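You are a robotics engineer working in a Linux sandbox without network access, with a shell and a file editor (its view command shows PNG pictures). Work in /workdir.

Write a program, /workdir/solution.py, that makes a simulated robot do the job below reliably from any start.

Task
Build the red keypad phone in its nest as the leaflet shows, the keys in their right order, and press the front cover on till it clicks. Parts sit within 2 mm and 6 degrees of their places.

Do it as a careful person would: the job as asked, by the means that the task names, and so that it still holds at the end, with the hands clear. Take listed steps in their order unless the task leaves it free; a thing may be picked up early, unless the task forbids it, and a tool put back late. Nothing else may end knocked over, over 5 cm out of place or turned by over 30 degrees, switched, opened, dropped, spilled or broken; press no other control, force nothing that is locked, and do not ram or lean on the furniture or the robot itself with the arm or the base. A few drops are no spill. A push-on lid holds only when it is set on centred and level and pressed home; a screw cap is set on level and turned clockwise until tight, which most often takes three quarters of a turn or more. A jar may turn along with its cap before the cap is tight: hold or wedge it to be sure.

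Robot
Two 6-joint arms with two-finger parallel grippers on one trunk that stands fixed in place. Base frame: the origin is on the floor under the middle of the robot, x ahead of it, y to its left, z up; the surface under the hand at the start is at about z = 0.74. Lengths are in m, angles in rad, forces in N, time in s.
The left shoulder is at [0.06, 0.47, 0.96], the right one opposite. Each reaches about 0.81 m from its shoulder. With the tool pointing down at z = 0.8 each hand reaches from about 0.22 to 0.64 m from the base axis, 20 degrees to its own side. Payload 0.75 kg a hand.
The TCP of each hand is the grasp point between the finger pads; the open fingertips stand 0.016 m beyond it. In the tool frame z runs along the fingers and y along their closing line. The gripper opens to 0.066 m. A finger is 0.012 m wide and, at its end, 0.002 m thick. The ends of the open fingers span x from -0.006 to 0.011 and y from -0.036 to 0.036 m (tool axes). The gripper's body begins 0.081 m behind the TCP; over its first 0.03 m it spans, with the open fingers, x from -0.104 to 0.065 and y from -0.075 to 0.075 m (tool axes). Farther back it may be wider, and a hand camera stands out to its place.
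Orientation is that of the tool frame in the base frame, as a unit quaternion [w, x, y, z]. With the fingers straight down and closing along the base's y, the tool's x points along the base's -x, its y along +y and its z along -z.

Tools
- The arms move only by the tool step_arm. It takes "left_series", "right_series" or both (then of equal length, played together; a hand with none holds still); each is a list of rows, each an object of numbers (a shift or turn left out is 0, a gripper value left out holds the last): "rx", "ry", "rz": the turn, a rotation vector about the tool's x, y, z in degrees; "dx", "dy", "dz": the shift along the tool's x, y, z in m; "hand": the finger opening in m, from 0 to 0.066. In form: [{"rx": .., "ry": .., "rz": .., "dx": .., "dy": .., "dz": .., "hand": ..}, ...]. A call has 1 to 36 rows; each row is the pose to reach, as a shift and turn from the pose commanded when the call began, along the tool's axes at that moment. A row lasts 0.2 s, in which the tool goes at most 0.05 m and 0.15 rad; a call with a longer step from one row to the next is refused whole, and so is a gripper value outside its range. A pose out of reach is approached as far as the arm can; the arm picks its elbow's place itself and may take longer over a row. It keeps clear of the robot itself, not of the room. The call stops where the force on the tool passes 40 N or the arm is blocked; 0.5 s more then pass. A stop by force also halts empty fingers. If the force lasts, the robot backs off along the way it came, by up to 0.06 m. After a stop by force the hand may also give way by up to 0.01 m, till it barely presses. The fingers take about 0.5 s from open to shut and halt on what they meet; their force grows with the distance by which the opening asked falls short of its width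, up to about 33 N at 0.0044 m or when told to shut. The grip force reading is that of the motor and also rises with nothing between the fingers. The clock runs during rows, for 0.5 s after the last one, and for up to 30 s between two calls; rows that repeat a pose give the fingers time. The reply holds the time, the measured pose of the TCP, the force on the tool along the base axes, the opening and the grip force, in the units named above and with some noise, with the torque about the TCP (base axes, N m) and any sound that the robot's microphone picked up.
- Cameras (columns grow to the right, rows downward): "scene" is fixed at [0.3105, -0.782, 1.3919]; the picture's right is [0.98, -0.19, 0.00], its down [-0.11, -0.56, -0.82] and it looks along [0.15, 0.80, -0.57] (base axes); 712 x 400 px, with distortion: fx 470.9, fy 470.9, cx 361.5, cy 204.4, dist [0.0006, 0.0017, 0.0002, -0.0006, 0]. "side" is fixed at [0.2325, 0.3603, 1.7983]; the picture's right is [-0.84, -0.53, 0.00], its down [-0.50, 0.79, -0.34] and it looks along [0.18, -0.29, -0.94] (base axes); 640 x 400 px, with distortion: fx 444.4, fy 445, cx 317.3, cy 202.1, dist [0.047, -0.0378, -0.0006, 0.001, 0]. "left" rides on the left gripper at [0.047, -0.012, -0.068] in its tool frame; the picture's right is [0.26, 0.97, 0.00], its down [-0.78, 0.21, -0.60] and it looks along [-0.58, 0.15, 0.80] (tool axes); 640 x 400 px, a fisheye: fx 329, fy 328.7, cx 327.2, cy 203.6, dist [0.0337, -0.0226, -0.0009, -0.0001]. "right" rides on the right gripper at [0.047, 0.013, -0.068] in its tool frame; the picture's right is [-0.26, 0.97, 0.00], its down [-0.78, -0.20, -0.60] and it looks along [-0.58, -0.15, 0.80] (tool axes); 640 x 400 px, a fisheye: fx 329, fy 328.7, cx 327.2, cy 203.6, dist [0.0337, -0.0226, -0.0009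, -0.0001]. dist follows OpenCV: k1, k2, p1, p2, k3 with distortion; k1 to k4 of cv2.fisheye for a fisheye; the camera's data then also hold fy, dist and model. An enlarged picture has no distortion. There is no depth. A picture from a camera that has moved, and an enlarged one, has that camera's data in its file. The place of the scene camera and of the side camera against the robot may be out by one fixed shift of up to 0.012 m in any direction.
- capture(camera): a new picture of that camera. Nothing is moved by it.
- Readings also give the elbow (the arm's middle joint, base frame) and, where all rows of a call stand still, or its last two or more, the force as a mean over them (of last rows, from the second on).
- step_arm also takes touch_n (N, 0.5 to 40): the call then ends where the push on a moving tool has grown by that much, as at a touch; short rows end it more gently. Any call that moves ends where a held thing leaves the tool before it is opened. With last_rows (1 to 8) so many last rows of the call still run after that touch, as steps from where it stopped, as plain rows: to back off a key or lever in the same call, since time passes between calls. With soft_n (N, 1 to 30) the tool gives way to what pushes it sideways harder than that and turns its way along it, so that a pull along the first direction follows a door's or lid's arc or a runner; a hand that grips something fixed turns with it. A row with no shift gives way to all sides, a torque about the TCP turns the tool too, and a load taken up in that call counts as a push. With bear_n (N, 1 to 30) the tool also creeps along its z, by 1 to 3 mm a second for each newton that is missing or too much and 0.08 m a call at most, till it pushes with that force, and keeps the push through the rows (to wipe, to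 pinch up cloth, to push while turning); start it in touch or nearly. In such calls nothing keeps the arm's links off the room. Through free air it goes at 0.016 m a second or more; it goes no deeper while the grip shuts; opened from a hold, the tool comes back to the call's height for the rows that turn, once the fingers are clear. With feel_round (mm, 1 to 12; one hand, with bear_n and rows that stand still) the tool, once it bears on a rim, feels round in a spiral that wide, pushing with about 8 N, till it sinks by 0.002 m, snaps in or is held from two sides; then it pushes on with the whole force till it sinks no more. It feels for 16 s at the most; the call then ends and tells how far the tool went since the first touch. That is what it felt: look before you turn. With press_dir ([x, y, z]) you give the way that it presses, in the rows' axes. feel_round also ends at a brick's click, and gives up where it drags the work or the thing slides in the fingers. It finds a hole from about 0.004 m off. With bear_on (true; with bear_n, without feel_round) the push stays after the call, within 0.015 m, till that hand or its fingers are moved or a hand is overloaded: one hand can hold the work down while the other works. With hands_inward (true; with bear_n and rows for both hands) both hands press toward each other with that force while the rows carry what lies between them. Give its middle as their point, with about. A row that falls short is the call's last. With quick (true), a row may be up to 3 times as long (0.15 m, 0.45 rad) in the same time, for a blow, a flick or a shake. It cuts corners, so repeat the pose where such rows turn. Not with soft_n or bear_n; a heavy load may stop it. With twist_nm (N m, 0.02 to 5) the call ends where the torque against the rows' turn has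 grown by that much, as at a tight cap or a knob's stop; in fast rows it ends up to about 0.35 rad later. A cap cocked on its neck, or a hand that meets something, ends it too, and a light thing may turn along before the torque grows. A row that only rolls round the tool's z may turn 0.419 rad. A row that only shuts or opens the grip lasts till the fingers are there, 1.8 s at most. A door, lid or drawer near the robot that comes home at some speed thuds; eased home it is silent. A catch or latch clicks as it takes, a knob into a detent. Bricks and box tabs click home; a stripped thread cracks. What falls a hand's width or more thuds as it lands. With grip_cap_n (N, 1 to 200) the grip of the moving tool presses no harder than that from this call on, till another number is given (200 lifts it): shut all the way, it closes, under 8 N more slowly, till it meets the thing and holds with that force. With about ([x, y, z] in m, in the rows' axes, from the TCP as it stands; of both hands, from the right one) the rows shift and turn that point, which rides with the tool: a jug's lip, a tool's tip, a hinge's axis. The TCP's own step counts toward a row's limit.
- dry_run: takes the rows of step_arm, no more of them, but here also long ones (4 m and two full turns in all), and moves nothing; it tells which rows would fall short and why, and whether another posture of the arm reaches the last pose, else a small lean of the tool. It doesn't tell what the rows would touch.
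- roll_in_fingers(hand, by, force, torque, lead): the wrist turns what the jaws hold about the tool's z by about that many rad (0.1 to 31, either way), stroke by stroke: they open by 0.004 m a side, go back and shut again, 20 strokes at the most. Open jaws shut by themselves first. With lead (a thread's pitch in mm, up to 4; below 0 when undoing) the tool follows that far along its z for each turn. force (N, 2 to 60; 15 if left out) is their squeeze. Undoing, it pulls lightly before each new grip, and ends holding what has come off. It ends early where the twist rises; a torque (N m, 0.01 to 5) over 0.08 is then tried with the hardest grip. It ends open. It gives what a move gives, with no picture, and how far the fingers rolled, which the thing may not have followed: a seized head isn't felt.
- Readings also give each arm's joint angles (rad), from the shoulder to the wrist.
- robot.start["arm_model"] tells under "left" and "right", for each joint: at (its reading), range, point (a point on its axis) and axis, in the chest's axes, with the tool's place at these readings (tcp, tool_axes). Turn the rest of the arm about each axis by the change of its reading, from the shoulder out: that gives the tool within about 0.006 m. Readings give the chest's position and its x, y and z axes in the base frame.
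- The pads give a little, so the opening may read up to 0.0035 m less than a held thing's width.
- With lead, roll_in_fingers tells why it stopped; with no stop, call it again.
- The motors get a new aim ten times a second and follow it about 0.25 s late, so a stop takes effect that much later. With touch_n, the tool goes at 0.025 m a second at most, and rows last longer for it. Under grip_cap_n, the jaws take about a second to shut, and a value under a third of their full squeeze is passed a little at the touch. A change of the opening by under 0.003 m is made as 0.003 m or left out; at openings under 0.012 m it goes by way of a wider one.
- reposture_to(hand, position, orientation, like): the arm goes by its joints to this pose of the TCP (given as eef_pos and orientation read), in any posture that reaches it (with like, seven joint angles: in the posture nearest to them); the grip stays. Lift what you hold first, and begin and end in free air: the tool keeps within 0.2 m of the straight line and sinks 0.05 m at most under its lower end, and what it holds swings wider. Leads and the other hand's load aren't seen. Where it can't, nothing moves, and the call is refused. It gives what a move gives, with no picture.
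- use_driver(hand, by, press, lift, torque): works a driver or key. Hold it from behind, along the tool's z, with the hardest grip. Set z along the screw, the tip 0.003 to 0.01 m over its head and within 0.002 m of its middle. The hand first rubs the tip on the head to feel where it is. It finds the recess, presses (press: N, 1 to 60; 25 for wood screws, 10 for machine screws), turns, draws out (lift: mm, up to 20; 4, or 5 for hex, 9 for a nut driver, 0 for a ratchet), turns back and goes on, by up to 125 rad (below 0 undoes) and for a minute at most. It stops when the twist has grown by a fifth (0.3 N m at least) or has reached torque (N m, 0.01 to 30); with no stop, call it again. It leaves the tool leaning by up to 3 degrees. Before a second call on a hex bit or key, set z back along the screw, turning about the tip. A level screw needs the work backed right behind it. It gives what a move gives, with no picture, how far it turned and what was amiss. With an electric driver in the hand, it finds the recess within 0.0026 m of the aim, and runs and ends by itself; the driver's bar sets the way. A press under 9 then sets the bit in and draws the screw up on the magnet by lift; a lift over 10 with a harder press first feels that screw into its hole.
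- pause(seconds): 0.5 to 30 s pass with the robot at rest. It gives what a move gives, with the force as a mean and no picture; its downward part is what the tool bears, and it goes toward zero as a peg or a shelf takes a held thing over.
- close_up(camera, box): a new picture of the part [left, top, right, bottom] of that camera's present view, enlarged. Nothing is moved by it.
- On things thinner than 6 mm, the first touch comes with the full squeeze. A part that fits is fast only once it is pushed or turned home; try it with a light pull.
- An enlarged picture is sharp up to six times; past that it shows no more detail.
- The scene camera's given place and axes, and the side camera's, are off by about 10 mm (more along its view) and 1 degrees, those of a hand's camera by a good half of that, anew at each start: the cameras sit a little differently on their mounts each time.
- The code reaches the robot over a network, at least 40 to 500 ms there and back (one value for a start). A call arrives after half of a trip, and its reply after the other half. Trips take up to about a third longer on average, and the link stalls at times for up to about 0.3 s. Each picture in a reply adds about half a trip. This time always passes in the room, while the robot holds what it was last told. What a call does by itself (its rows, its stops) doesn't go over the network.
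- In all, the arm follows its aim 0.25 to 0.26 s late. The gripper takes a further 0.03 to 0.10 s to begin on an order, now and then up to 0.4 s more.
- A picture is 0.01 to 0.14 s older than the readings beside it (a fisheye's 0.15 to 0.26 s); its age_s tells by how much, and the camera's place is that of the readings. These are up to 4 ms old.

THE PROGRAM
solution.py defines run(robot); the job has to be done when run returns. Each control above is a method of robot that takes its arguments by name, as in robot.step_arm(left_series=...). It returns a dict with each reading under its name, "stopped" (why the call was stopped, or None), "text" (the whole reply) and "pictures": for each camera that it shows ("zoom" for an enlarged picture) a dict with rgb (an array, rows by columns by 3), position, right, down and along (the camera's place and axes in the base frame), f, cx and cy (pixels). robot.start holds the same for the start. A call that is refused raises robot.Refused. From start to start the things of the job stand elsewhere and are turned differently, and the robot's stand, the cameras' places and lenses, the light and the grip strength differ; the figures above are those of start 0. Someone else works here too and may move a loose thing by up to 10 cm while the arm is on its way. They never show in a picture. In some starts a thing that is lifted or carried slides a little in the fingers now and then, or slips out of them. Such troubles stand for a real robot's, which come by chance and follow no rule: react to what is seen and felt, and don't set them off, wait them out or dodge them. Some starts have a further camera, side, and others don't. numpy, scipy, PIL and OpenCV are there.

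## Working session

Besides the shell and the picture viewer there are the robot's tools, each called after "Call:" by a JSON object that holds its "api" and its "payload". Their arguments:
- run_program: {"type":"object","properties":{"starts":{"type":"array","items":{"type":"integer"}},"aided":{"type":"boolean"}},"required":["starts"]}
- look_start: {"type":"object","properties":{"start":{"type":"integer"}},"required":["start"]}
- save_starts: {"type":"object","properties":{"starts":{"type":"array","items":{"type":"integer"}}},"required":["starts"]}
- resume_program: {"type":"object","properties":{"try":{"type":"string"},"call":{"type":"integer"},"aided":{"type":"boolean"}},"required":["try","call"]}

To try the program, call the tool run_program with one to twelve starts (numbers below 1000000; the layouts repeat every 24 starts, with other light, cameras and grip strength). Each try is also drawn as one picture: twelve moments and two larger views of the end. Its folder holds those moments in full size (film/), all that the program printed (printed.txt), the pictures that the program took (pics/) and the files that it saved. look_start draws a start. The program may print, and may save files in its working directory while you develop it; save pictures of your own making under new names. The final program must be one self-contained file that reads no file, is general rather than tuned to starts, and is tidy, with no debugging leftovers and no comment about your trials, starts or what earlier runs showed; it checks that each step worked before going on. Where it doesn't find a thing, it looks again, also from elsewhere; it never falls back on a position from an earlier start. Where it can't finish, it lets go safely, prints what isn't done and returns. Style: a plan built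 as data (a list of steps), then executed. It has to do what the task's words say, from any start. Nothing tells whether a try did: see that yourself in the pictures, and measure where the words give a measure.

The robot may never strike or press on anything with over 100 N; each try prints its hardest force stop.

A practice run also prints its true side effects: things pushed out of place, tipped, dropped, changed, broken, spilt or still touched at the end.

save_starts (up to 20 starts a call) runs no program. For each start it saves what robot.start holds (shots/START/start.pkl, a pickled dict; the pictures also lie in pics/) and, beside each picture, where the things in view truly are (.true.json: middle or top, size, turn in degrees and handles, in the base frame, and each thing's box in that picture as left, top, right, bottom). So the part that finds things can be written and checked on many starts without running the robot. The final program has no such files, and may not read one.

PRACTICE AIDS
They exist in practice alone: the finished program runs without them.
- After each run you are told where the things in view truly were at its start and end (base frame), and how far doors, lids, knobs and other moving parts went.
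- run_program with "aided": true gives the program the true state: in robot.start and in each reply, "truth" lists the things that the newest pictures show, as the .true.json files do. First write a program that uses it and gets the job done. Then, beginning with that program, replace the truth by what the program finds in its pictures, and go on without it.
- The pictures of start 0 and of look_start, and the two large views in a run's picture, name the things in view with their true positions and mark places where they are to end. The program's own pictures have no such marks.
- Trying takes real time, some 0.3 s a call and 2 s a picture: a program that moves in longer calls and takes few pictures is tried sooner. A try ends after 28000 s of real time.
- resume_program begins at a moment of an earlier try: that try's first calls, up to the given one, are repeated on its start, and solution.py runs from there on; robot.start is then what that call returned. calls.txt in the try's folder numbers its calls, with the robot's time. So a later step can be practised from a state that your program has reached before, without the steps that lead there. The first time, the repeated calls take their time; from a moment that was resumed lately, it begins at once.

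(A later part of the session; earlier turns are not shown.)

Call:
{"api": "run_program", "payload": {"starts": [72,73,74,75,76,77,78,79,80,82,83,88], "aided": true}}

```text
start 72: the program ran to its end; ended at 1949 s after 1106 calls; force stops 0; side effects: none; picture: runs/045_start72/film.png
truly, at the start (base frame, m): red back shell middle [0.371, 0.086, 0.746], turned 10.0 degrees; white battery middle [0.564, 0.243, 0.743], turned -117.0 degrees; ringer speaker middle [0.49, 0.282, 0.753], turned -90.0 degrees; vibration motor middle [0.49, 0.332, 0.753], turned -90.0 degrees; keypad board middle [0.591, 0.426, 0.748], turned -82.0 degrees; small display middle [0.632, -0.037, 0.753], turned -75.0 degrees; earpiece middle [0.49, 0.382, 0.753], turned -90.0 degrees; key frame middle [0.439, -0.035, 0.741], turned -70.0 degrees; call key row middle [0.611, -0.109, 0.752], turned -104.0 degrees; key row one to three middle [0.407, -0.105, 0.743], turned -115.0 degrees; key row four to six middle [0.652, -0.168, 0.743], turned -87.0 degrees; key row seven to nine middle [0.467, -0.126, 0.754], turned -92.0 degrees; star key row middle [0.493, -0.11, 0.752], turned -86.0 degrees; red front cover middle [0.631, -0.313, 0.744], turned -146.0 degrees
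truly, at the end (base frame, m): red back shell middle [0.537, 0.077, 0.756], turned -90.0 degrees; white battery middle [0.517, 0.078, 0.754], turned -90.0 degrees; ringer speaker middle [0.569, 0.088, 0.754], turned -90.0 degrees; vibration motor middle [0.568, 0.063, 0.754], turned 24.0 degrees; keypad board middle [0.534, 0.078, 0.759], turned -90.0 degrees; small display middle [0.562, 0.077, 0.76], turned -90.0 degrees; earpiece middle [0.586, 0.077, 0.76], turned -90.0 degrees; key frame middle [0.507, 0.077, 0.76], turned -90.0 degrees; call key row middle [0.533, 0.078, 0.762], turned -90.0 degrees; key row one to three middle [0.522, 0.077, 0.762], turned -90.0 degrees; key row four to six middle [0.511, 0.077, 0.762], turned -89.0 degrees; key row seven to nine middle [0.5, 0.077, 0.762], turned -90.0 degrees; star key row middle [0.489, 0.077, 0.762], turned -90.0 degrees; red front cover middle [0.535, 0.077, 0.76], turned -89.0 degrees; stubby screwdriver middle [0.33, -0.758, 0.756], turned -86.0 degrees; jaw screw middle [0.42, -0.745, 0.755], turned -90.0 degrees

start 73: the program ran to its end; ended at 1936 s after 1092 calls; force stops 0; side effects: none; picture: runs/045_start73/film.png
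truly, at the start (base frame, m): red back shell middle [0.552, 0.138, 0.746], turned -89.0 degrees; white battery middle [0.663, 0.219, 0.743], turned -66.0 degrees; ringer speaker middle [0.49, 0.232, 0.753], turned -90.0 degrees; vibration motor middle [0.49, 0.282, 0.753], turned -90.0 degrees; keypad board middle [0.601, 0.345, 0.752], turned -84.0 degrees; small display middle [0.662, -0.083, 0.749], turned -66.0 degrees; earpiece middle [0.49, 0.333, 0.753], turned -90.0 degrees; key frame middle [0.522, -0.08, 0.752], turned -102.0 degrees; call key row middle [0.59, -0.11, 0.743], turned -110.0 degrees; key row one to three middle [0.397, -0.059, 0.743], turned -123.0 degrees; key row four to six middle [0.61, -0.217, 0.743], turned -67.0 degrees; key row seven to nine middle [0.443, -0.147, 0.743], turned -126.0 degrees; star key row middle [0.565, -0.197, 0.751], turned -79.0 degrees; red front cover middle [0.651, -0.357, 0.744], turned -111.0 degrees
truly, at the end (base frame, m): red back shell middle [0.537, 0.027, 0.756], turned -90.0 degrees; white battery middle [0.517, 0.027, 0.754], turned -90.0 degrees; ringer speaker middle [0.569, 0.038, 0.754], turned -90.0 degrees; vibration motor middle [0.569, 0.012, 0.754], turned 61.0 degrees; keypad board middle [0.535, 0.027, 0.759], turned -90.0 degrees; small display middle [0.562, 0.027, 0.76], turned -90.0 degrees; earpiece middle [0.588, 0.027, 0.76], turned -90.0 degrees; key frame middle [0.508, 0.027, 0.76], turned -90.0 degrees; call key row middle [0.533, 0.027, 0.762], turned -90.0 degrees; key row one to three middle [0.522, 0.027, 0.762], turned -90.0 degrees; key row four to six middle [0.511, 0.027, 0.762], turned -90.0 degrees; key row seven to nine middle [0.5, 0.027, 0.762], turned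 -90.0 degrees; star key row middle [0.489, 0.027, 0.762], turned -90.0 degrees; red front cover middle [0.535, 0.027, 0.76], turned -88.0 degrees; stubby screwdriver middle [0.33, -0.807, 0.756], turned -86.0 degrees; jaw screw middle [0.42, -0.795, 0.755], turned -90.0 degrees

start 74: the program ran to its end; ended at 1066 s after 563 calls; force stops 0; side effects: none; picture: runs/045_start74/film.png
truly, at the start (base frame, m): red back shell middle [0.353, 0.219, 0.746], turned -13.0 degrees; white battery middle [0.547, 0.154, 0.743], turned -126.0 degrees; ringer speaker middle [0.49, 0.232, 0.753], turned -90.0 degrees; vibration motor middle [0.49, 0.282, 0.753], turned -90.0 degrees; keypad board middle [0.697, 0.319, 0.747], turned -83.0 degrees; small display middle [0.627, -0.07, 0.751], turned -91.0 degrees; earpiece middle [0.491, 0.337, 0.753], turned -88.0 degrees; key frame middle [0.537, -0.108, 0.75], turned -92.0 degrees; call key row middle [0.701, -0.149, 0.743], turned -89.0 degrees; key row one to three middle [0.393, -0.069, 0.743], turned -121.0 degrees; key row four to six middle [0.557, -0.252, 0.743], turned -108.0 degrees; key row seven to nine middle [0.672, -0.1, 0.743], turned -81.0 degrees; star key row middle [0.416, -0.169, 0.743], turned -80.0 degrees; red front cover middle [0.632, -0.3, 0.744], turned 166.0 degrees
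truly, at the end (base frame, m): red back shell middle [0.537, 0.027, 0.756], turned -90.0 degrees; white battery middle [0.547, 0.154, 0.743], turned -126.0 degrees; ringer speaker middle [0.49, 0.232, 0.753], turned -90.0 degrees; vibration motor middle [0.441, 0.001, 0.742], turned -101.0 degrees; keypad board middle [0.697, 0.319, 0.747], turned -83.0 degrees; small display middle [0.627, -0.07, 0.751], turned -91.0 degrees; earpiece middle [0.491, 0.337, 0.753], turned -88.0 degrees; key frame middle [0.537, -0.108, 0.75], turned -92.0 degrees; call key row middle [0.701, -0.149, 0.743], turned -89.0 degrees; key row one to three middle [0.393, -0.069, 0.743], turned -121.0 degrees; key row four to six middle [0.557, -0.252, 0.743], turned -108.0 degrees; key row seven to nine middle [0.672, -0.1, 0.743], turned -81.0 degrees; star key row middle [0.416, -0.169, 0.743], turned -80.0 degrees; red front cover middle [0.632, -0.3, 0.744], turned 166.0 degrees; stubby screwdriver middle [0.33, -0.808, 0.756], turned -86.0 degrees
Stopped: the motor could not be seated. Not done: seat the motor, seat the speaker, seat the battery, seat the board, seat the earpiece, seat the display, seat the key frame, seat the call row, seat the row 123, seat the row 456, seat the row 789, seat the row *0#, seat the front cover, press the front cover.

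start 75: the program ran to its end; ended at 1795 s after 1082 calls; force stops 0; side effects: none; picture: runs/045_start75/film.png
truly, at the start (base frame, m): red back shell middle [0.388, 0.155, 0.746], turned 104.0 degrees; white battery middle [0.651, 0.26, 0.743], turned -79.0 degrees; ringer speaker middle [0.49, 0.232, 0.753], turned -90.0 degrees; vibration motor middle [0.49, 0.282, 0.753], turned -90.0 degrees; keypad board middle [0.662, 0.346, 0.75], turned -113.0 degrees; small display middle [0.616, -0.112, 0.749], turned -99.0 degrees; earpiece middle [0.49, 0.332, 0.753], turned -90.0 degrees; key frame middle [0.487, -0.098, 0.75], turned -70.0 degrees; call key row middle [0.581, -0.234, 0.743], turned -82.0 degrees; key row one to three middle [0.379, -0.082, 0.743], turned -121.0 degrees; key row four to six middle [0.614, -0.212, 0.743], turned -85.0 degrees; key row seven to nine middle [0.573, -0.159, 0.752], turned -85.0 degrees; star key row middle [0.44, -0.168, 0.743], turned -84.0 degrees; red front cover middle [0.713, -0.339, 0.744], turned -139.0 degrees
truly, at the end (base frame, m): red back shell middle [0.537, 0.028, 0.756], turned -90.0 degrees; white battery middle [0.516, 0.028, 0.754], turned -90.0 degrees; ringer speaker middle [0.569, 0.039, 0.754], turned -90.0 degrees; keypad board middle [0.535, 0.028, 0.759], turned -90.0 degrees; small display middle [0.562, 0.028, 0.76], turned -90.0 degrees; key frame middle [0.508, 0.027, 0.76], turned -90.0 degrees; call key row middle [0.533, 0.028, 0.762], turned -90.0 degrees; key row one to three middle [0.522, 0.028, 0.762], turned -90.0 degrees; key row four to six middle [0.511, 0.028, 0.762], turned -90.0 degrees; key row seven to nine middle [0.5, 0.028, 0.762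], turned -90.0 degrees; star key row middle [0.489, 0.028, 0.762], turned -90.0 degrees; red front cover middle [0.535, 0.028, 0.76], turned -89.0 degrees; stubby screwdriver middle [0.33, -0.808, 0.756], turned -86.0 degrees; jaw screw middle [0.42, -0.795, 0.755], turned -90.0 degrees; jaw screw middle [0.42, -0.831, 0.755], turned -90.0 degrees

start 76: the program ran to its end; ended at 2513 s after 1271 calls; force stops 0; side effects: none; picture: runs/045_start76/film.png
truly, at the start (base frame, m): red back shell middle [0.597, 0.196, 0.746], turned 12.0 degrees; white battery middle [0.577, 0.325, 0.748], turned -101.0 degrees; ringer speaker middle [0.49, 0.282, 0.753], turned -90.0 degrees; vibration motor middle [0.49, 0.332, 0.753], turned -90.0 degrees; keypad board middle [0.664, 0.41, 0.749], turned -72.0 degrees; small display middle [0.609, -0.034, 0.748], turned -90.0 degrees; earpiece middle [0.49, 0.383, 0.753], turned -90.0 degrees; key frame middle [0.472, -0.02, 0.747], turned -83.0 degrees; call key row middle [0.576, -0.186, 0.743], turned -63.0 degrees; key row one to three middle [0.403, -0.035, 0.743], turned -104.0 degrees; key row four to six middle [0.682, -0.133, 0.743], turned -102.0 degrees; key row seven to nine middle [0.604, -0.11, 0.752], turned -100.0 degrees; star key row middle [0.441, -0.15, 0.743], turned -117.0 degrees; red front cover middle [0.461, -0.256, 0.744], turned 50.0 degrees
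truly, at the end (base frame, m): red back shell middle [0.537, 0.078, 0.756], turned -90.0 degrees; white battery middle [0.517, 0.078, 0.754], turned -90.0 degrees; ringer speaker middle [0.569, 0.088, 0.754], turned -90.0 degrees; vibration motor middle [0.569, 0.063, 0.754], turned -52.0 degrees; keypad board middle [0.535, 0.078, 0.759], turned -90.0 degrees; small display middle [0.562, 0.078, 0.76], turned -90.0 degrees; earpiece middle [0.588, 0.078, 0.76], turned -90.0 degrees; key frame middle [0.508, 0.079, 0.76], turned -89.0 degrees; call key row middle [0.533, 0.079, 0.762], turned -89.0 degrees; key row one to three middle [0.522, 0.079, 0.762], turned -90.0 degrees; key row four to six middle [0.511, 0.079, 0.762], turned -89.0 degrees; key row seven to nine middle [0.5, 0.079, 0.762], turned -89.0 degrees; star key row middle [0.489, 0.078, 0.762], turned -89.0 degrees; red front cover middle [0.461, -0.256, 0.744], turned 50.0 degrees; stubby screwdriver middle [0.33, -0.757, 0.756], turned -86.0 degrees; blue holder jaw middle [0.525, -0.768, 0.748], turned 180.0 degrees
Stopped: time cap. Not done: seat the row *0#, seat the front cover, press the front cover.

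start 77: the program ran to its end; ended at 2126 s after 1191 calls; force stops 0; side effects: none; picture: runs/045_start77/film.png
truly, at the start (base frame, m): red back shell middle [0.287, 0.192, 0.746], turned -33.0 degrees; white battery middle [0.631, 0.298, 0.743], turned -107.0 degrees; ringer speaker middle [0.49, 0.332, 0.753], turned -90.0 degrees; vibration motor middle [0.49, 0.382, 0.753], turned -90.0 degrees; keypad board middle [0.614, 0.475, 0.749], turned -123.0 degrees; small display middle [0.61, 0.023, 0.748], turned -71.0 degrees; earpiece middle [0.49, 0.432, 0.753], turned -90.0 degrees; key frame middle [0.409, 0.033, 0.741], turned -121.0 degrees; call key row middle [0.593, -0.076, 0.754], turned -90.0 degrees; key row one to three middle [0.482, -0.072, 0.754], turned -89.0 degrees; key row four to six middle [0.67, -0.09, 0.744], turned -115.0 degrees; key row seven to nine middle [0.562, -0.063, 0.753], turned -91.0 degrees; star key row middle [0.436, -0.085, 0.743], turned -104.0 degrees; red front cover middle [0.599, -0.201, 0.744], turned -38.0 degrees
truly, at the end (base frame, m): red back shell middle [0.537, 0.128, 0.756], turned -90.0 degrees; white battery middle [0.516, 0.128, 0.754], turned -90.0 degrees; ringer speaker middle [0.568, 0.138, 0.754], turned -90.0 degrees; vibration motor middle [0.569, 0.114, 0.754], turned -153.0 degrees; keypad board middle [0.535, 0.128, 0.759], turned -90.0 degrees; small display middle [0.562, 0.128, 0.76], turned -90.0 degrees; earpiece middle [0.587, 0.128, 0.76], turned -88.0 degrees; key frame middle [0.507, 0.128, 0.76], turned -90.0 degrees; call key row middle [0.532, 0.128, 0.762], turned -90.0 degrees; key row one to three middle [0.521, 0.128, 0.762], turned -90.0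 degrees; key row four to six middle [0.51, 0.128, 0.762], turned -90.0 degrees; key row seven to nine middle [0.499, 0.128, 0.762], turned -90.0 degrees; star key row middle [0.488, 0.128, 0.762], turned -90.0 degrees; red front cover middle [0.535, 0.128, 0.76], turned -90.0 degrees; stubby screwdriver middle [0.33, -0.708, 0.756], turned -86.0 degrees; jaw screw middle [0.42, -0.695, 0.755], turned -90.0 degrees

start 78: the program ran to its end; ended at 1834 s after 1133 calls; force stops 0; side effects: none; picture: runs/045_start78/film.png
truly, at the start (base frame, m): red back shell middle [0.409, 0.143, 0.746], turned -20.0 degrees; white battery middle [0.55, 0.185, 0.743], turned -120.0 degrees; ringer speaker middle [0.49, 0.232, 0.753], turned -90.0 degrees; keypad board middle [0.594, 0.387, 0.747], turned -120.0 degrees; small display middle [0.638, -0.1, 0.753], turned -91.0 degrees; earpiece middle [0.49, 0.333, 0.753], turned -90.0 degrees; key frame middle [0.567, -0.069, 0.751], turned -91.0 degrees; call key row middle [0.614, -0.162, 0.753], turned -90.0 degrees; key row one to three middle [0.464, -0.067, 0.743], turned -120.0 degrees; key row four to six middle [0.709, -0.18, 0.743], turned -125.0 degrees; key row seven to nine middle [0.464, -0.132, 0.743], turned -125.0 degrees; star key row middle [0.409, -0.118, 0.743], turned -91.0 degrees; red front cover middle [0.629, -0.352, 0.744], turned 1.0 degrees
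truly, at the end (base frame, m): red back shell middle [0.537, 0.028, 0.756], turned -90.0 degrees; white battery middle [0.517, 0.028, 0.754], turned -90.0 degrees; ringer speaker middle [0.568, 0.038, 0.754], turned -90.0 degrees; keypad board middle [0.534, 0.028, 0.759], turned -90.0 degrees; small display middle [0.561, 0.028, 0.76], turned -90.0 degrees; earpiece middle [0.587, 0.028, 0.76], turned -90.0 degrees; key frame middle [0.507, 0.028, 0.76], turned -90.0 degrees; call key row middle [0.533, 0.028, 0.762], turned -90.0 degrees; key row one to three middle [0.522, 0.028, 0.762], turned -90.0 degrees; key row four to six middle [0.51, 0.028, 0.762], turned -89.0 degrees; key row seven to nine middle [0.499, 0.028, 0.762], turned -89.0 degrees; star key row middle [0.489, 0.028, 0.762], turned -90.0 degrees; red front cover middle [0.535, 0.028, 0.76], turned -88.0 degrees; stubby screwdriver middle [0.33, -0.807, 0.756], turned -86.0 degrees; jaw screw middle [0.42, -0.795, 0.755], turned -90.0 degrees; jaw screw middle [0.42, -0.831, 0.755], turned -90.0 degrees

start 79: the program ran to its end; ended at 2045 s after 1132 calls; force stops 0; side effects: none; picture: runs/045_start79/film.png
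truly, at the start (base frame, m): red back shell middle [0.358, 0.077, 0.746], turned -57.0 degrees; white battery middle [0.566, 0.136, 0.743], turned -94.0 degrees; ringer speaker middle [0.491, 0.228, 0.753], turned -90.0 degrees; vibration motor middle [0.49, 0.282, 0.753], turned -90.0 degrees; keypad board middle [0.589, 0.306, 0.749], turned -96.0 degrees; small display middle [0.629, -0.099, 0.753], turned -101.0 degrees; earpiece middle [0.49, 0.333, 0.753], turned -90.0 degrees; key frame middle [0.484, -0.086, 0.748], turned -96.0 degrees; call key row middle [0.606, -0.21, 0.745], turned -90.0 degrees; key row one to three middle [0.421, -0.113, 0.743], turned -77.0 degrees; key row four to six middle [0.684, -0.125, 0.743], turned -111.0 degrees; key row seven to nine middle [0.474, -0.212, 0.743], turned -95.0 degrees; star key row middle [0.515, -0.182, 0.754], turned -87.0 degrees; red front cover middle [0.732, -0.257, 0.744], turned 59.0 degrees; leaflet middle [0.805, 0.128, 0.873], turned -94.0 degrees
truly, at the end (base frame, m): red back shell middle [0.537, 0.028, 0.756], turned -90.0 degrees; white battery middle [0.516, 0.027, 0.754], turned -90.0 degrees; ringer speaker middle [0.568, 0.038, 0.754], turned -90.0 degrees; vibration motor middle [0.568, 0.013, 0.754], turned -91.0 degrees; keypad board middle [0.534, 0.028, 0.759], turned -90.0 degrees; small display middle [0.562, 0.027, 0.76], turned -90.0 degrees; earpiece middle [0.587, 0.027, 0.76], turned -90.0 degrees; key frame middle [0.507, 0.028, 0.76], turned -90.0 degrees; call key row middle [0.532, 0.028, 0.762], turned -90.0 degrees; key row one to three middle [0.521, 0.028, 0.762], turned -90.0 degrees; key row four to six middle [0.51, 0.027, 0.762], turned -90.0 degrees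; key row seven to nine middle [0.499, 0.028, 0.762], turned -90.0 degrees; star key row middle [0.488, 0.028, 0.762], turned -90.0 degrees; red front cover middle [0.535, 0.028, 0.76], turned -91.0 degrees; stubby screwdriver middle [0.33, -0.807, 0.756], turned -86.0 degrees

start 80: the program ran to its end; ended at 1761 s after 1068 calls; force stops 0; side effects: none; picture: runs/045_start80/film.png
truly, at the start (base frame, m): red back shell middle [0.376, 0.142, 0.746], turned -131.0 degrees; white battery middle [0.661, 0.171, 0.743], turned -126.0 degrees; ringer speaker middle [0.49, 0.232, 0.753], turned -90.0 degrees; vibration motor middle [0.49, 0.282, 0.753], turned -90.0 degrees; keypad board middle [0.668, 0.329, 0.749], turned -79.0 degrees; small display middle [0.631, -0.112, 0.749], turned -56.0 degrees; earpiece middle [0.488, 0.341, 0.75], turned -90.0 degrees; key frame middle [0.52, -0.085, 0.752], turned -100.0 degrees; call key row middle [0.566, -0.236, 0.743], turned -99.0 degrees; key row one to three middle [0.455, -0.067, 0.743], turned -101.0 degrees; key row four to six middle [0.608, -0.241, 0.743], turned -94.0 degrees; key row seven to nine middle [0.661, -0.182, 0.754], turned -84.0 degrees; star key row middle [0.421, -0.091, 0.743], turned -74.0 degrees; red front cover middle [0.718, -0.288, 0.744], turned 82.0 degrees
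truly, at the end (base frame, m): red back shell middle [0.537, 0.028, 0.756], turned -90.0 degrees; white battery middle [0.517, 0.028, 0.754], turned -90.0 degrees; ringer speaker middle [0.569, 0.039, 0.754], turned -90.0 degrees; vibration motor middle [0.569, 0.014, 0.754], turned 149.0 degrees; keypad board middle [0.535, 0.028, 0.759], turned -90.0 degrees; small display middle [0.561, 0.028, 0.76], turned -90.0 degrees; key frame middle [0.508, 0.028, 0.76], turned -89.0 degrees; call key row middle [0.533, 0.028, 0.762], turned -90.0 degrees; key row one to three middle [0.522, 0.029, 0.762], turned -89.0 degrees; key row four to six middle [0.511, 0.029, 0.762], turned -89.0 degrees; key row seven to nine middle [0.5, 0.029, 0.762], turned -89.0 degrees; star key row middle [0.489, 0.028, 0.762], turned -89.0 degrees; red front cover middle [0.535, 0.028, 0.76], turned -91.0 degrees; stubby screwdriver middle [0.33, -0.808, 0.756], turned -86.0 degrees

start 82: the program ran to its end; ended at 2347 s after 1323 calls; force stops 0; side effects: none; picture: runs/045_start82/film.png
truly, at the start (base frame, m): red back shell middle [0.403, 0.154, 0.746], turned -47.0 degrees; white battery middle [0.624, 0.134, 0.743], turned -87.0 degrees; ringer speaker middle [0.49, 0.232, 0.753], turned -90.0 degrees; vibration motor middle [0.49, 0.282, 0.753], turned -90.0 degrees; keypad board middle [0.625, 0.304, 0.749], turned -99.0 degrees; small display middle [0.607, -0.081, 0.748], turned -75.0 degrees; earpiece middle [0.489, 0.351, 0.744], turned 90.0 degrees; key frame middle [0.417, -0.07, 0.741], turned -113.0 degrees; call key row middle [0.602, -0.161, 0.752], turned -90.0 degrees; key row one to three middle [0.383, -0.166, 0.743], turned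 -87.0 degrees; key row four to six middle [0.668, -0.123, 0.743], turned -88.0 degrees; key row seven to nine middle [0.481, -0.154, 0.75], turned -93.0 degrees; star key row middle [0.445, -0.184, 0.743], turned -70.0 degrees; red front cover middle [0.658, -0.274, 0.744], turned -72.0 degrees; stubby screwdriver middle [0.33, -0.807, 0.756], turned -86.0 degrees; jaw screw middle [0.42, -0.795, 0.755], turned -90.0 degrees
truly, at the end (base frame, m): red back shell middle [0.537, 0.028, 0.756], turned -90.0 degrees; white battery middle [0.516, 0.028, 0.754], turned -90.0 degrees; ringer speaker middle [0.569, 0.038, 0.754], turned -90.0 degrees; vibration motor middle [0.568, 0.014, 0.754], turned 14.0 degrees; keypad board middle [0.534, 0.028, 0.759], turned -90.0 degrees; small display middle [0.561, 0.028, 0.76], turned -90.0 degrees; earpiece middle [0.587, 0.028, 0.76], turned 90.0 degrees; key frame middle [0.508, 0.028, 0.76], turned -89.0 degrees; call key row middle [0.533, 0.028, 0.762], turned -90.0 degrees; key row one to three middle [0.522, 0.028, 0.762], turned -89.0 degrees; key row four to six middle [0.511, 0.028, 0.762], turned -89.0 degrees; key row seven to nine middle [0.5, 0.028, 0.762], turned -89.0 degrees; star key row middle [0.489, 0.028, 0.762], turned -90.0 degrees; red front cover middle [0.535, 0.028, 0.76], turned -88.0 degrees; stubby screwdriver middle [0.33, -0.807, 0.756], turned -86.0 degrees

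start 83: the program ran to its end; ended at 1818 s after 809 calls; force stops 0; side effects: none; picture: runs/045_start83/film.png
truly, at the start (base frame, m): red back shell middle [0.575, 0.204, 0.746], turned -87.0 degrees; white battery middle [0.623, 0.28, 0.749], turned -91.0 degrees; ringer speaker middle [0.49, 0.282, 0.753], turned -90.0 degrees; vibration motor middle [0.49, 0.332, 0.753], turned -90.0 degrees; keypad board middle [0.583, 0.359, 0.75], turned -79.0 degrees; small display middle [0.619, -0.039, 0.751], turned -81.0 degrees; earpiece middle [0.49, 0.382, 0.753], turned -90.0 degrees; key frame middle [0.491, -0.031, 0.75], turned -106.0 degrees; call key row middle [0.6, -0.181, 0.743], turned -88.0 degrees; key row one to three middle [0.384, -0.094, 0.743], turned -113.0 degrees; key row four to six middle [0.554, -0.197, 0.743], turned -107.0 degrees; key row seven to nine middle [0.606, -0.106, 0.751], turned -89.0 degrees; star key row middle [0.426, -0.066, 0.743], turned -85.0 degrees; red front cover middle [0.52, -0.322, 0.744], turned -115.0 degrees
truly, at the end (base frame, m): red back shell middle [0.537, 0.078, 0.756], turned -90.0 degrees; white battery middle [0.623, 0.28, 0.749], turned -91.0 degrees; ringer speaker middle [0.49, 0.282, 0.753], turned -90.0 degrees; vibration motor middle [0.357, 0.022, 0.745], turned 151.0 degrees; keypad board middle [0.583, 0.359, 0.75], turned -79.0 degrees; small display middle [0.619, -0.039, 0.751], turned -81.0 degrees; earpiece middle [0.49, 0.382, 0.753], turned -90.0 degrees; key frame middle [0.491, -0.031, 0.75], turned -106.0 degrees; call key row middle [0.6, -0.181, 0.743], turned -88.0 degrees; key row one to three middle [0.384, -0.094, 0.743], turned -113.0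 degrees; key row four to six middle [0.554, -0.197, 0.743], turned -107.0 degrees; key row seven to nine middle [0.606, -0.106, 0.751], turned -89.0 degrees; star key row middle [0.426, -0.066, 0.743], turned -85.0 degrees; red front cover middle [0.52, -0.322, 0.744], turned -115.0 degrees; stubby screwdriver middle [0.33, -0.758, 0.756], turned -86.0 degrees; blue holder jaw middle [0.525, -0.768, 0.748], turned 180.0 degrees
Stopped: the motor could not be seated. Not done: seat the motor, seat the speaker, seat the battery, seat the board, seat the earpiece, seat the display, seat the key frame, seat the call row, seat the row 123, seat the row 456, seat the row 789, seat the row *0#, seat the front cover, press the front cover.

start 88: the program ran to its end; ended at 2405 s after 1319 calls; force stops 0; side effects: none; picture: runs/045_start88/film.png
truly, at the start (base frame, m): red back shell middle [0.367, 0.108, 0.746], turned -167.0 degrees; white battery middle [0.543, 0.185, 0.743], turned -105.0 degrees; ringer speaker middle [0.49, 0.232, 0.753], turned -90.0 degrees; vibration motor middle [0.49, 0.282, 0.753], turned -90.0 degrees; keypad board middle [0.68, 0.324, 0.748], turned -58.0 degrees; small display middle [0.64, -0.066, 0.75], turned -74.0 degrees; earpiece middle [0.49, 0.333, 0.753], turned -90.0 degrees; key frame middle [0.423, -0.054, 0.741], turned -121.0 degrees; call key row middle [0.602, -0.226, 0.743], turned -87.0 degrees; key row one to three middle [0.476, -0.139, 0.743], turned -103.0 degrees; key row four to six middle [0.65, -0.217, 0.743], turned -82.0 degrees; key row seven to nine middle [0.436, -0.186, 0.743], turned -80.0 degrees; star key row middle [0.588, -0.085, 0.743], turned -88.0 degrees; red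 front cover middle [0.445, -0.364, 0.744], turned -44.0 degrees
truly, at the end (base frame, m): red back shell middle [0.537, 0.028, 0.756], turned -90.0 degrees; white battery middle [0.517, 0.028, 0.754], turned -90.0 degrees; ringer speaker middle [0.568, 0.039, 0.754], turned -90.0 degrees; vibration motor middle [0.568, 0.013, 0.754], turned -13.0 degrees; keypad board middle [0.534, 0.028, 0.759], turned -90.0 degrees; small display middle [0.561, 0.027, 0.76], turned -90.0 degrees; earpiece middle [0.587, 0.027, 0.76], turned -90.0 degrees; key frame middle [0.507, 0.028, 0.76], turned -90.0 degrees; call key row middle [0.532, 0.028, 0.762], turned -89.0 degrees; key row one to three middle [0.521, 0.028, 0.762], turned -90.0 degrees; key row four to six middle [0.51, 0.028, 0.762], turned -90.0 degrees; key row seven to nine middle [0.499, 0.028, 0.762], turned -90.0 degrees; star key row middle [0.488, 0.028, 0.762], turned -90.0 degrees; red front cover middle [0.535, 0.028, 0.76], turned -91.0 degrees; stubby screwdriver middle [0.33, -0.807, 0.756], turned -86.0 degrees; jaw screw middle [0.42, -0.795, 0.755], turned -90.0 degrees
```

```bash
cd /workdir; ls; ls runs | tail -30; wc -l src/*.py; grep -E 'FORCED|TROUBLE|STRUCK|Traceback|snap|pop' runs/045_*/log.txt | cut -c1-200 | head -80
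```

```text
__pycache__
dev
pics
runs
shots
solution.py
src
start0
043_start54
043_start55
043_start56
043_start58
043_start60
043_start70
044_start0
044_start1
044_start10
044_start11
044_start2
044_start3
044_start4
044_start5
044_start6
044_start7
044_start8
044_start9
045_start72
045_start73
045_start74
045_start75
045_start76
045_start77
045_start78
045_start79
045_start80
045_start82
045_start83
045_start88
   180 src/1_geometry.py
   294 src/2_models.py
   494 src/3_vision.py
   541 src/4_arm.py
   157 src/5_finding.py
   352 src/6_planner.py
   528 src/7_job.py
    89 src/8_run.py
  2635 total
runs/045_start72/log.txt: 193  354.1  FORCED table
runs/045_start72/log.txt: 273  469.5   TROUBLE in move Trouble no hand can take the motor and put it down pic 80
runs/045_start72/log.txt: 281  510.7  FORCED pocket
runs/045_start72/log.txt: 316  593.1   TROUBLE in pick Stopped the left arm stopped: stopped in row 5 (left hand): the held thing left the tool; the commanded pose is now the measured one pic 87
runs/045_start72/log.txt: 338  633.1   TROUBLE in pick Trouble the fingers have missed the motor pic 90
runs/045_start72/log.txt:1097 1934.5    !! step_arm None {'heard': 'snap'}
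runs/045_start73/log.txt: 188  367.6  FORCED drop
runs/045_start73/log.txt: 205  396.0   TROUBLE in measure_hold Lost the motor is not in the fingers pic 56
runs/045_start73/log.txt: 215  410.6  FORCED pocket
runs/045_start73/log.txt:1083 1918.8    !! step_arm None {'heard': 'snap'}
runs/045_start74/log.txt: 183  320.0  FORCED drop
runs/045_start74/log.txt: 199  341.9   TROUBLE in measure_hold Lost the motor is not in the fingers pic 55
runs/045_start74/log.txt: 236  415.3  FORCED fall
runs/045_start74/log.txt: 253  442.7   TROUBLE in measure_hold Lost the motor is not in the fingers pic 64
runs/045_start74/log.txt: 289  497.1   TROUBLE in pick Trouble the fingers do not get down beside the motor pic 67
runs/045_start74/log.txt: 325  556.8   TROUBLE in pick Trouble the fingers do not get down beside the motor pic 70
runs/045_start74/log.txt: 361  615.7   TROUBLE in pick Trouble the fingers do not get down beside the motor pic 73
runs/045_start74/log.txt: 425  770.3   TROUBLE in sight Lost the motor is not where it was pic 85
runs/045_start74/log.txt: 524  980.8   TROUBLE in put_in_seat Stopped the left arm stopped: stopped in row 10 (left hand): the held thing left the tool; the commanded pose is now the measured one pic 
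runs/045_start74/log.txt: 535  996.6   TROUBLE in move Trouble the motor could not be seated pic 103
runs/045_start74/log.txt: 541 1012.6   TROUBLE in move Trouble the motor could not be seated pic 105
runs/045_start74/log.txt: 547 1027.4   TROUBLE in move Trouble the motor could not be seated pic 107
runs/045_start74/log.txt: 553 1042.4   TROUBLE in move Trouble the motor could not be seated pic 109
runs/045_start74/log.txt: 559 1057.2   TROUBLE in move Trouble the motor could not be seated pic 111
runs/045_start75/log.txt: 182  311.7  FORCED table
runs/045_start75/log.txt: 286  548.9   TROUBLE in sight Lost the motor is not where it was pic 69
runs/045_start75/log.txt: 320  611.7  FORCED fall
runs/045_start75/log.txt: 337  639.8   TROUBLE in measure_hold Lost the motor is not in the fingers pic 78
runs/045_start75/log.txt:1073 1780.4    !! step_arm None {'heard': 'snap'}
runs/045_start76/log.txt: 209  443.6  FORCED drop
runs/045_start76/log.txt: 223  470.5   TROUBLE in measure_hold Lost the motor is not in the fingers pic 58
runs/045_start76/log.txt: 234  494.1  FORCED pocket
runs/045_start76/log.txt: 269  572.4   TROUBLE in pick Trouble the fingers have missed the motor pic 65
runs/045_start76/log.txt: 286  620.6   TROUBLE in pick Trouble the fingers have missed the motor pic 68
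runs/045_start76/log.txt: 588 1247.9   TROUBLE in settle Stopped the left arm stopped: stopped in row 1 (left hand): the held thing left the tool; the commanded pose is now the measured one pic 122
runs/045_start76/log.txt: 892 1808.7   TROUBLE in pick Lost the row 123 has moved pic 174
runs/045_start76/log.txt: 909 1852.7   TROUBLE in pick Trouble the fingers have missed the row 123 pic 177
runs/045_start76/log.txt: 993 1992.0   TROUBLE in pick Trouble the fingers do not get down beside the row 456 pic 188
runs/045_start77/log.txt: 190  357.9  FORCED drop
runs/045_start77/log.txt: 203  382.0   TROUBLE in measure_hold Lost the motor is not in the fingers pic 54
runs/045_start77/log.txt: 332  648.2  FORCED pocket
runs/045_start77/log.txt: 412  761.9   TROUBLE in move Trouble no hand can take the motor and put it down pic 120
runs/045_start77/log.txt:1182 2111.3    !! step_arm None {'heard': 'snap'}
runs/045_start78/log.txt: 199  348.1  FORCED table
runs/045_start78/log.txt: 253  452.7  FORCED fall
runs/045_start78/log.txt: 271  483.6   TROUBLE in measure_hold Lost the motor is not in the fingers pic 68
runs/045_start78/log.txt: 296  516.1   TROUBLE in pick Stopped the left arm stopped: stopped in row 4 (left hand): the held thing left the tool; the commanded pose is now the measured one pic 71
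runs/045_start78/log.txt:1124 1818.5    !! step_arm None {'heard': 'snap'}
runs/045_start79/log.txt: 196  370.1  FORCED table
runs/045_start79/log.txt: 279  494.6   TROUBLE in move Trouble no hand can take the motor and put it down pic 83
runs/045_start79/log.txt: 287  532.3  FORCED pocket
runs/045_start79/log.txt: 373  663.1   TROUBLE in move Trouble no hand can take the motor and put it down pic 113
runs/045_start79/log.txt: 514  917.0   TROUBLE in pick Trouble the fingers have missed the board pic 140
runs/045_start79/log.txt:1123 2029.3    !! step_arm None {'heard': 'snap'}
runs/045_start80/log.txt: 180  306.9  FORCED drop
runs/045_start80/log.txt: 195  327.6   TROUBLE in measure_hold Lost the motor is not in the fingers pic 53
runs/045_start80/log.txt: 205  340.0  FORCED fall
runs/045_start80/log.txt: 224  366.5   TROUBLE in measure_hold Lost the motor is not in the fingers pic 58
runs/045_start80/log.txt:1059 1746.6    !! step_arm None {'heard': 'snap'}
runs/045_start82/log.txt: 199  353.2  FORCED table
runs/045_start82/log.txt: 251  466.6  FORCED fall
runs/045_start82/log.txt: 269  497.0   TROUBLE in measure_hold Lost the motor is not in the fingers pic 67
runs/045_start82/log.txt: 307  554.4   TROUBLE in pick Trouble the fingers do not get down beside the motor pic 70
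runs/045_start82/log.txt: 343  609.0   TROUBLE in pick Trouble the fingers do not get down beside the motor pic 73
runs/045_start82/log.txt: 400  751.0   TROUBLE in sight Lost the motor is not where it was pic 85
runs/045_start82/log.txt:1314 2331.7    !! step_arm None {'heard': 'snap'}
runs/045_start83/log.txt: 186  299.9  FORCED table
runs/045_start83/log.txt: 260  492.3   TROUBLE in sight Lost the motor is not where it was pic 65
runs/045_start83/log.txt: 471 1002.6   TROUBLE in sight Lost the motor is not where it was pic 119
runs/045_start83/log.txt: 482 1031.7   TROUBLE in sight Lost the motor is not where it was pic 122
runs/045_start83/log.txt: 567 1190.0   TROUBLE in measure_hold Lost the motor is not in the fingers pic 135
runs/045_start83/log.txt: 608 1303.0   TROUBLE in sight Lost the motor is not where it was pic 147
runs/045_start83/log.txt: 738 1592.9   TROUBLE in sight Lost the motor is not where it was pic 187
runs/045_start83/log.txt: 763 1655.6   TROUBLE in move Trouble the motor could not be seated pic 194
runs/045_start83/log.txt: 785 1724.7   TROUBLE in move Trouble the motor could not be seated pic 201
runs/045_start83/log.txt: 792 1747.3   TROUBLE in move Trouble the motor could not be seated pic 203
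runs/045_start83/log.txt: 798 1772.8   TROUBLE in move Trouble the motor could not be seated pic 205
runs/045_start83/log.txt: 805 1798.6   TROUBLE in move Trouble the motor could not be seated pic 207
runs/045_start88/log.txt: 198  371.2  FORCED drop
runs/045_start88/log.txt: 213  397.5   TROUBLE in measure_hold Lost the motor is not in the fingers pic 57
```

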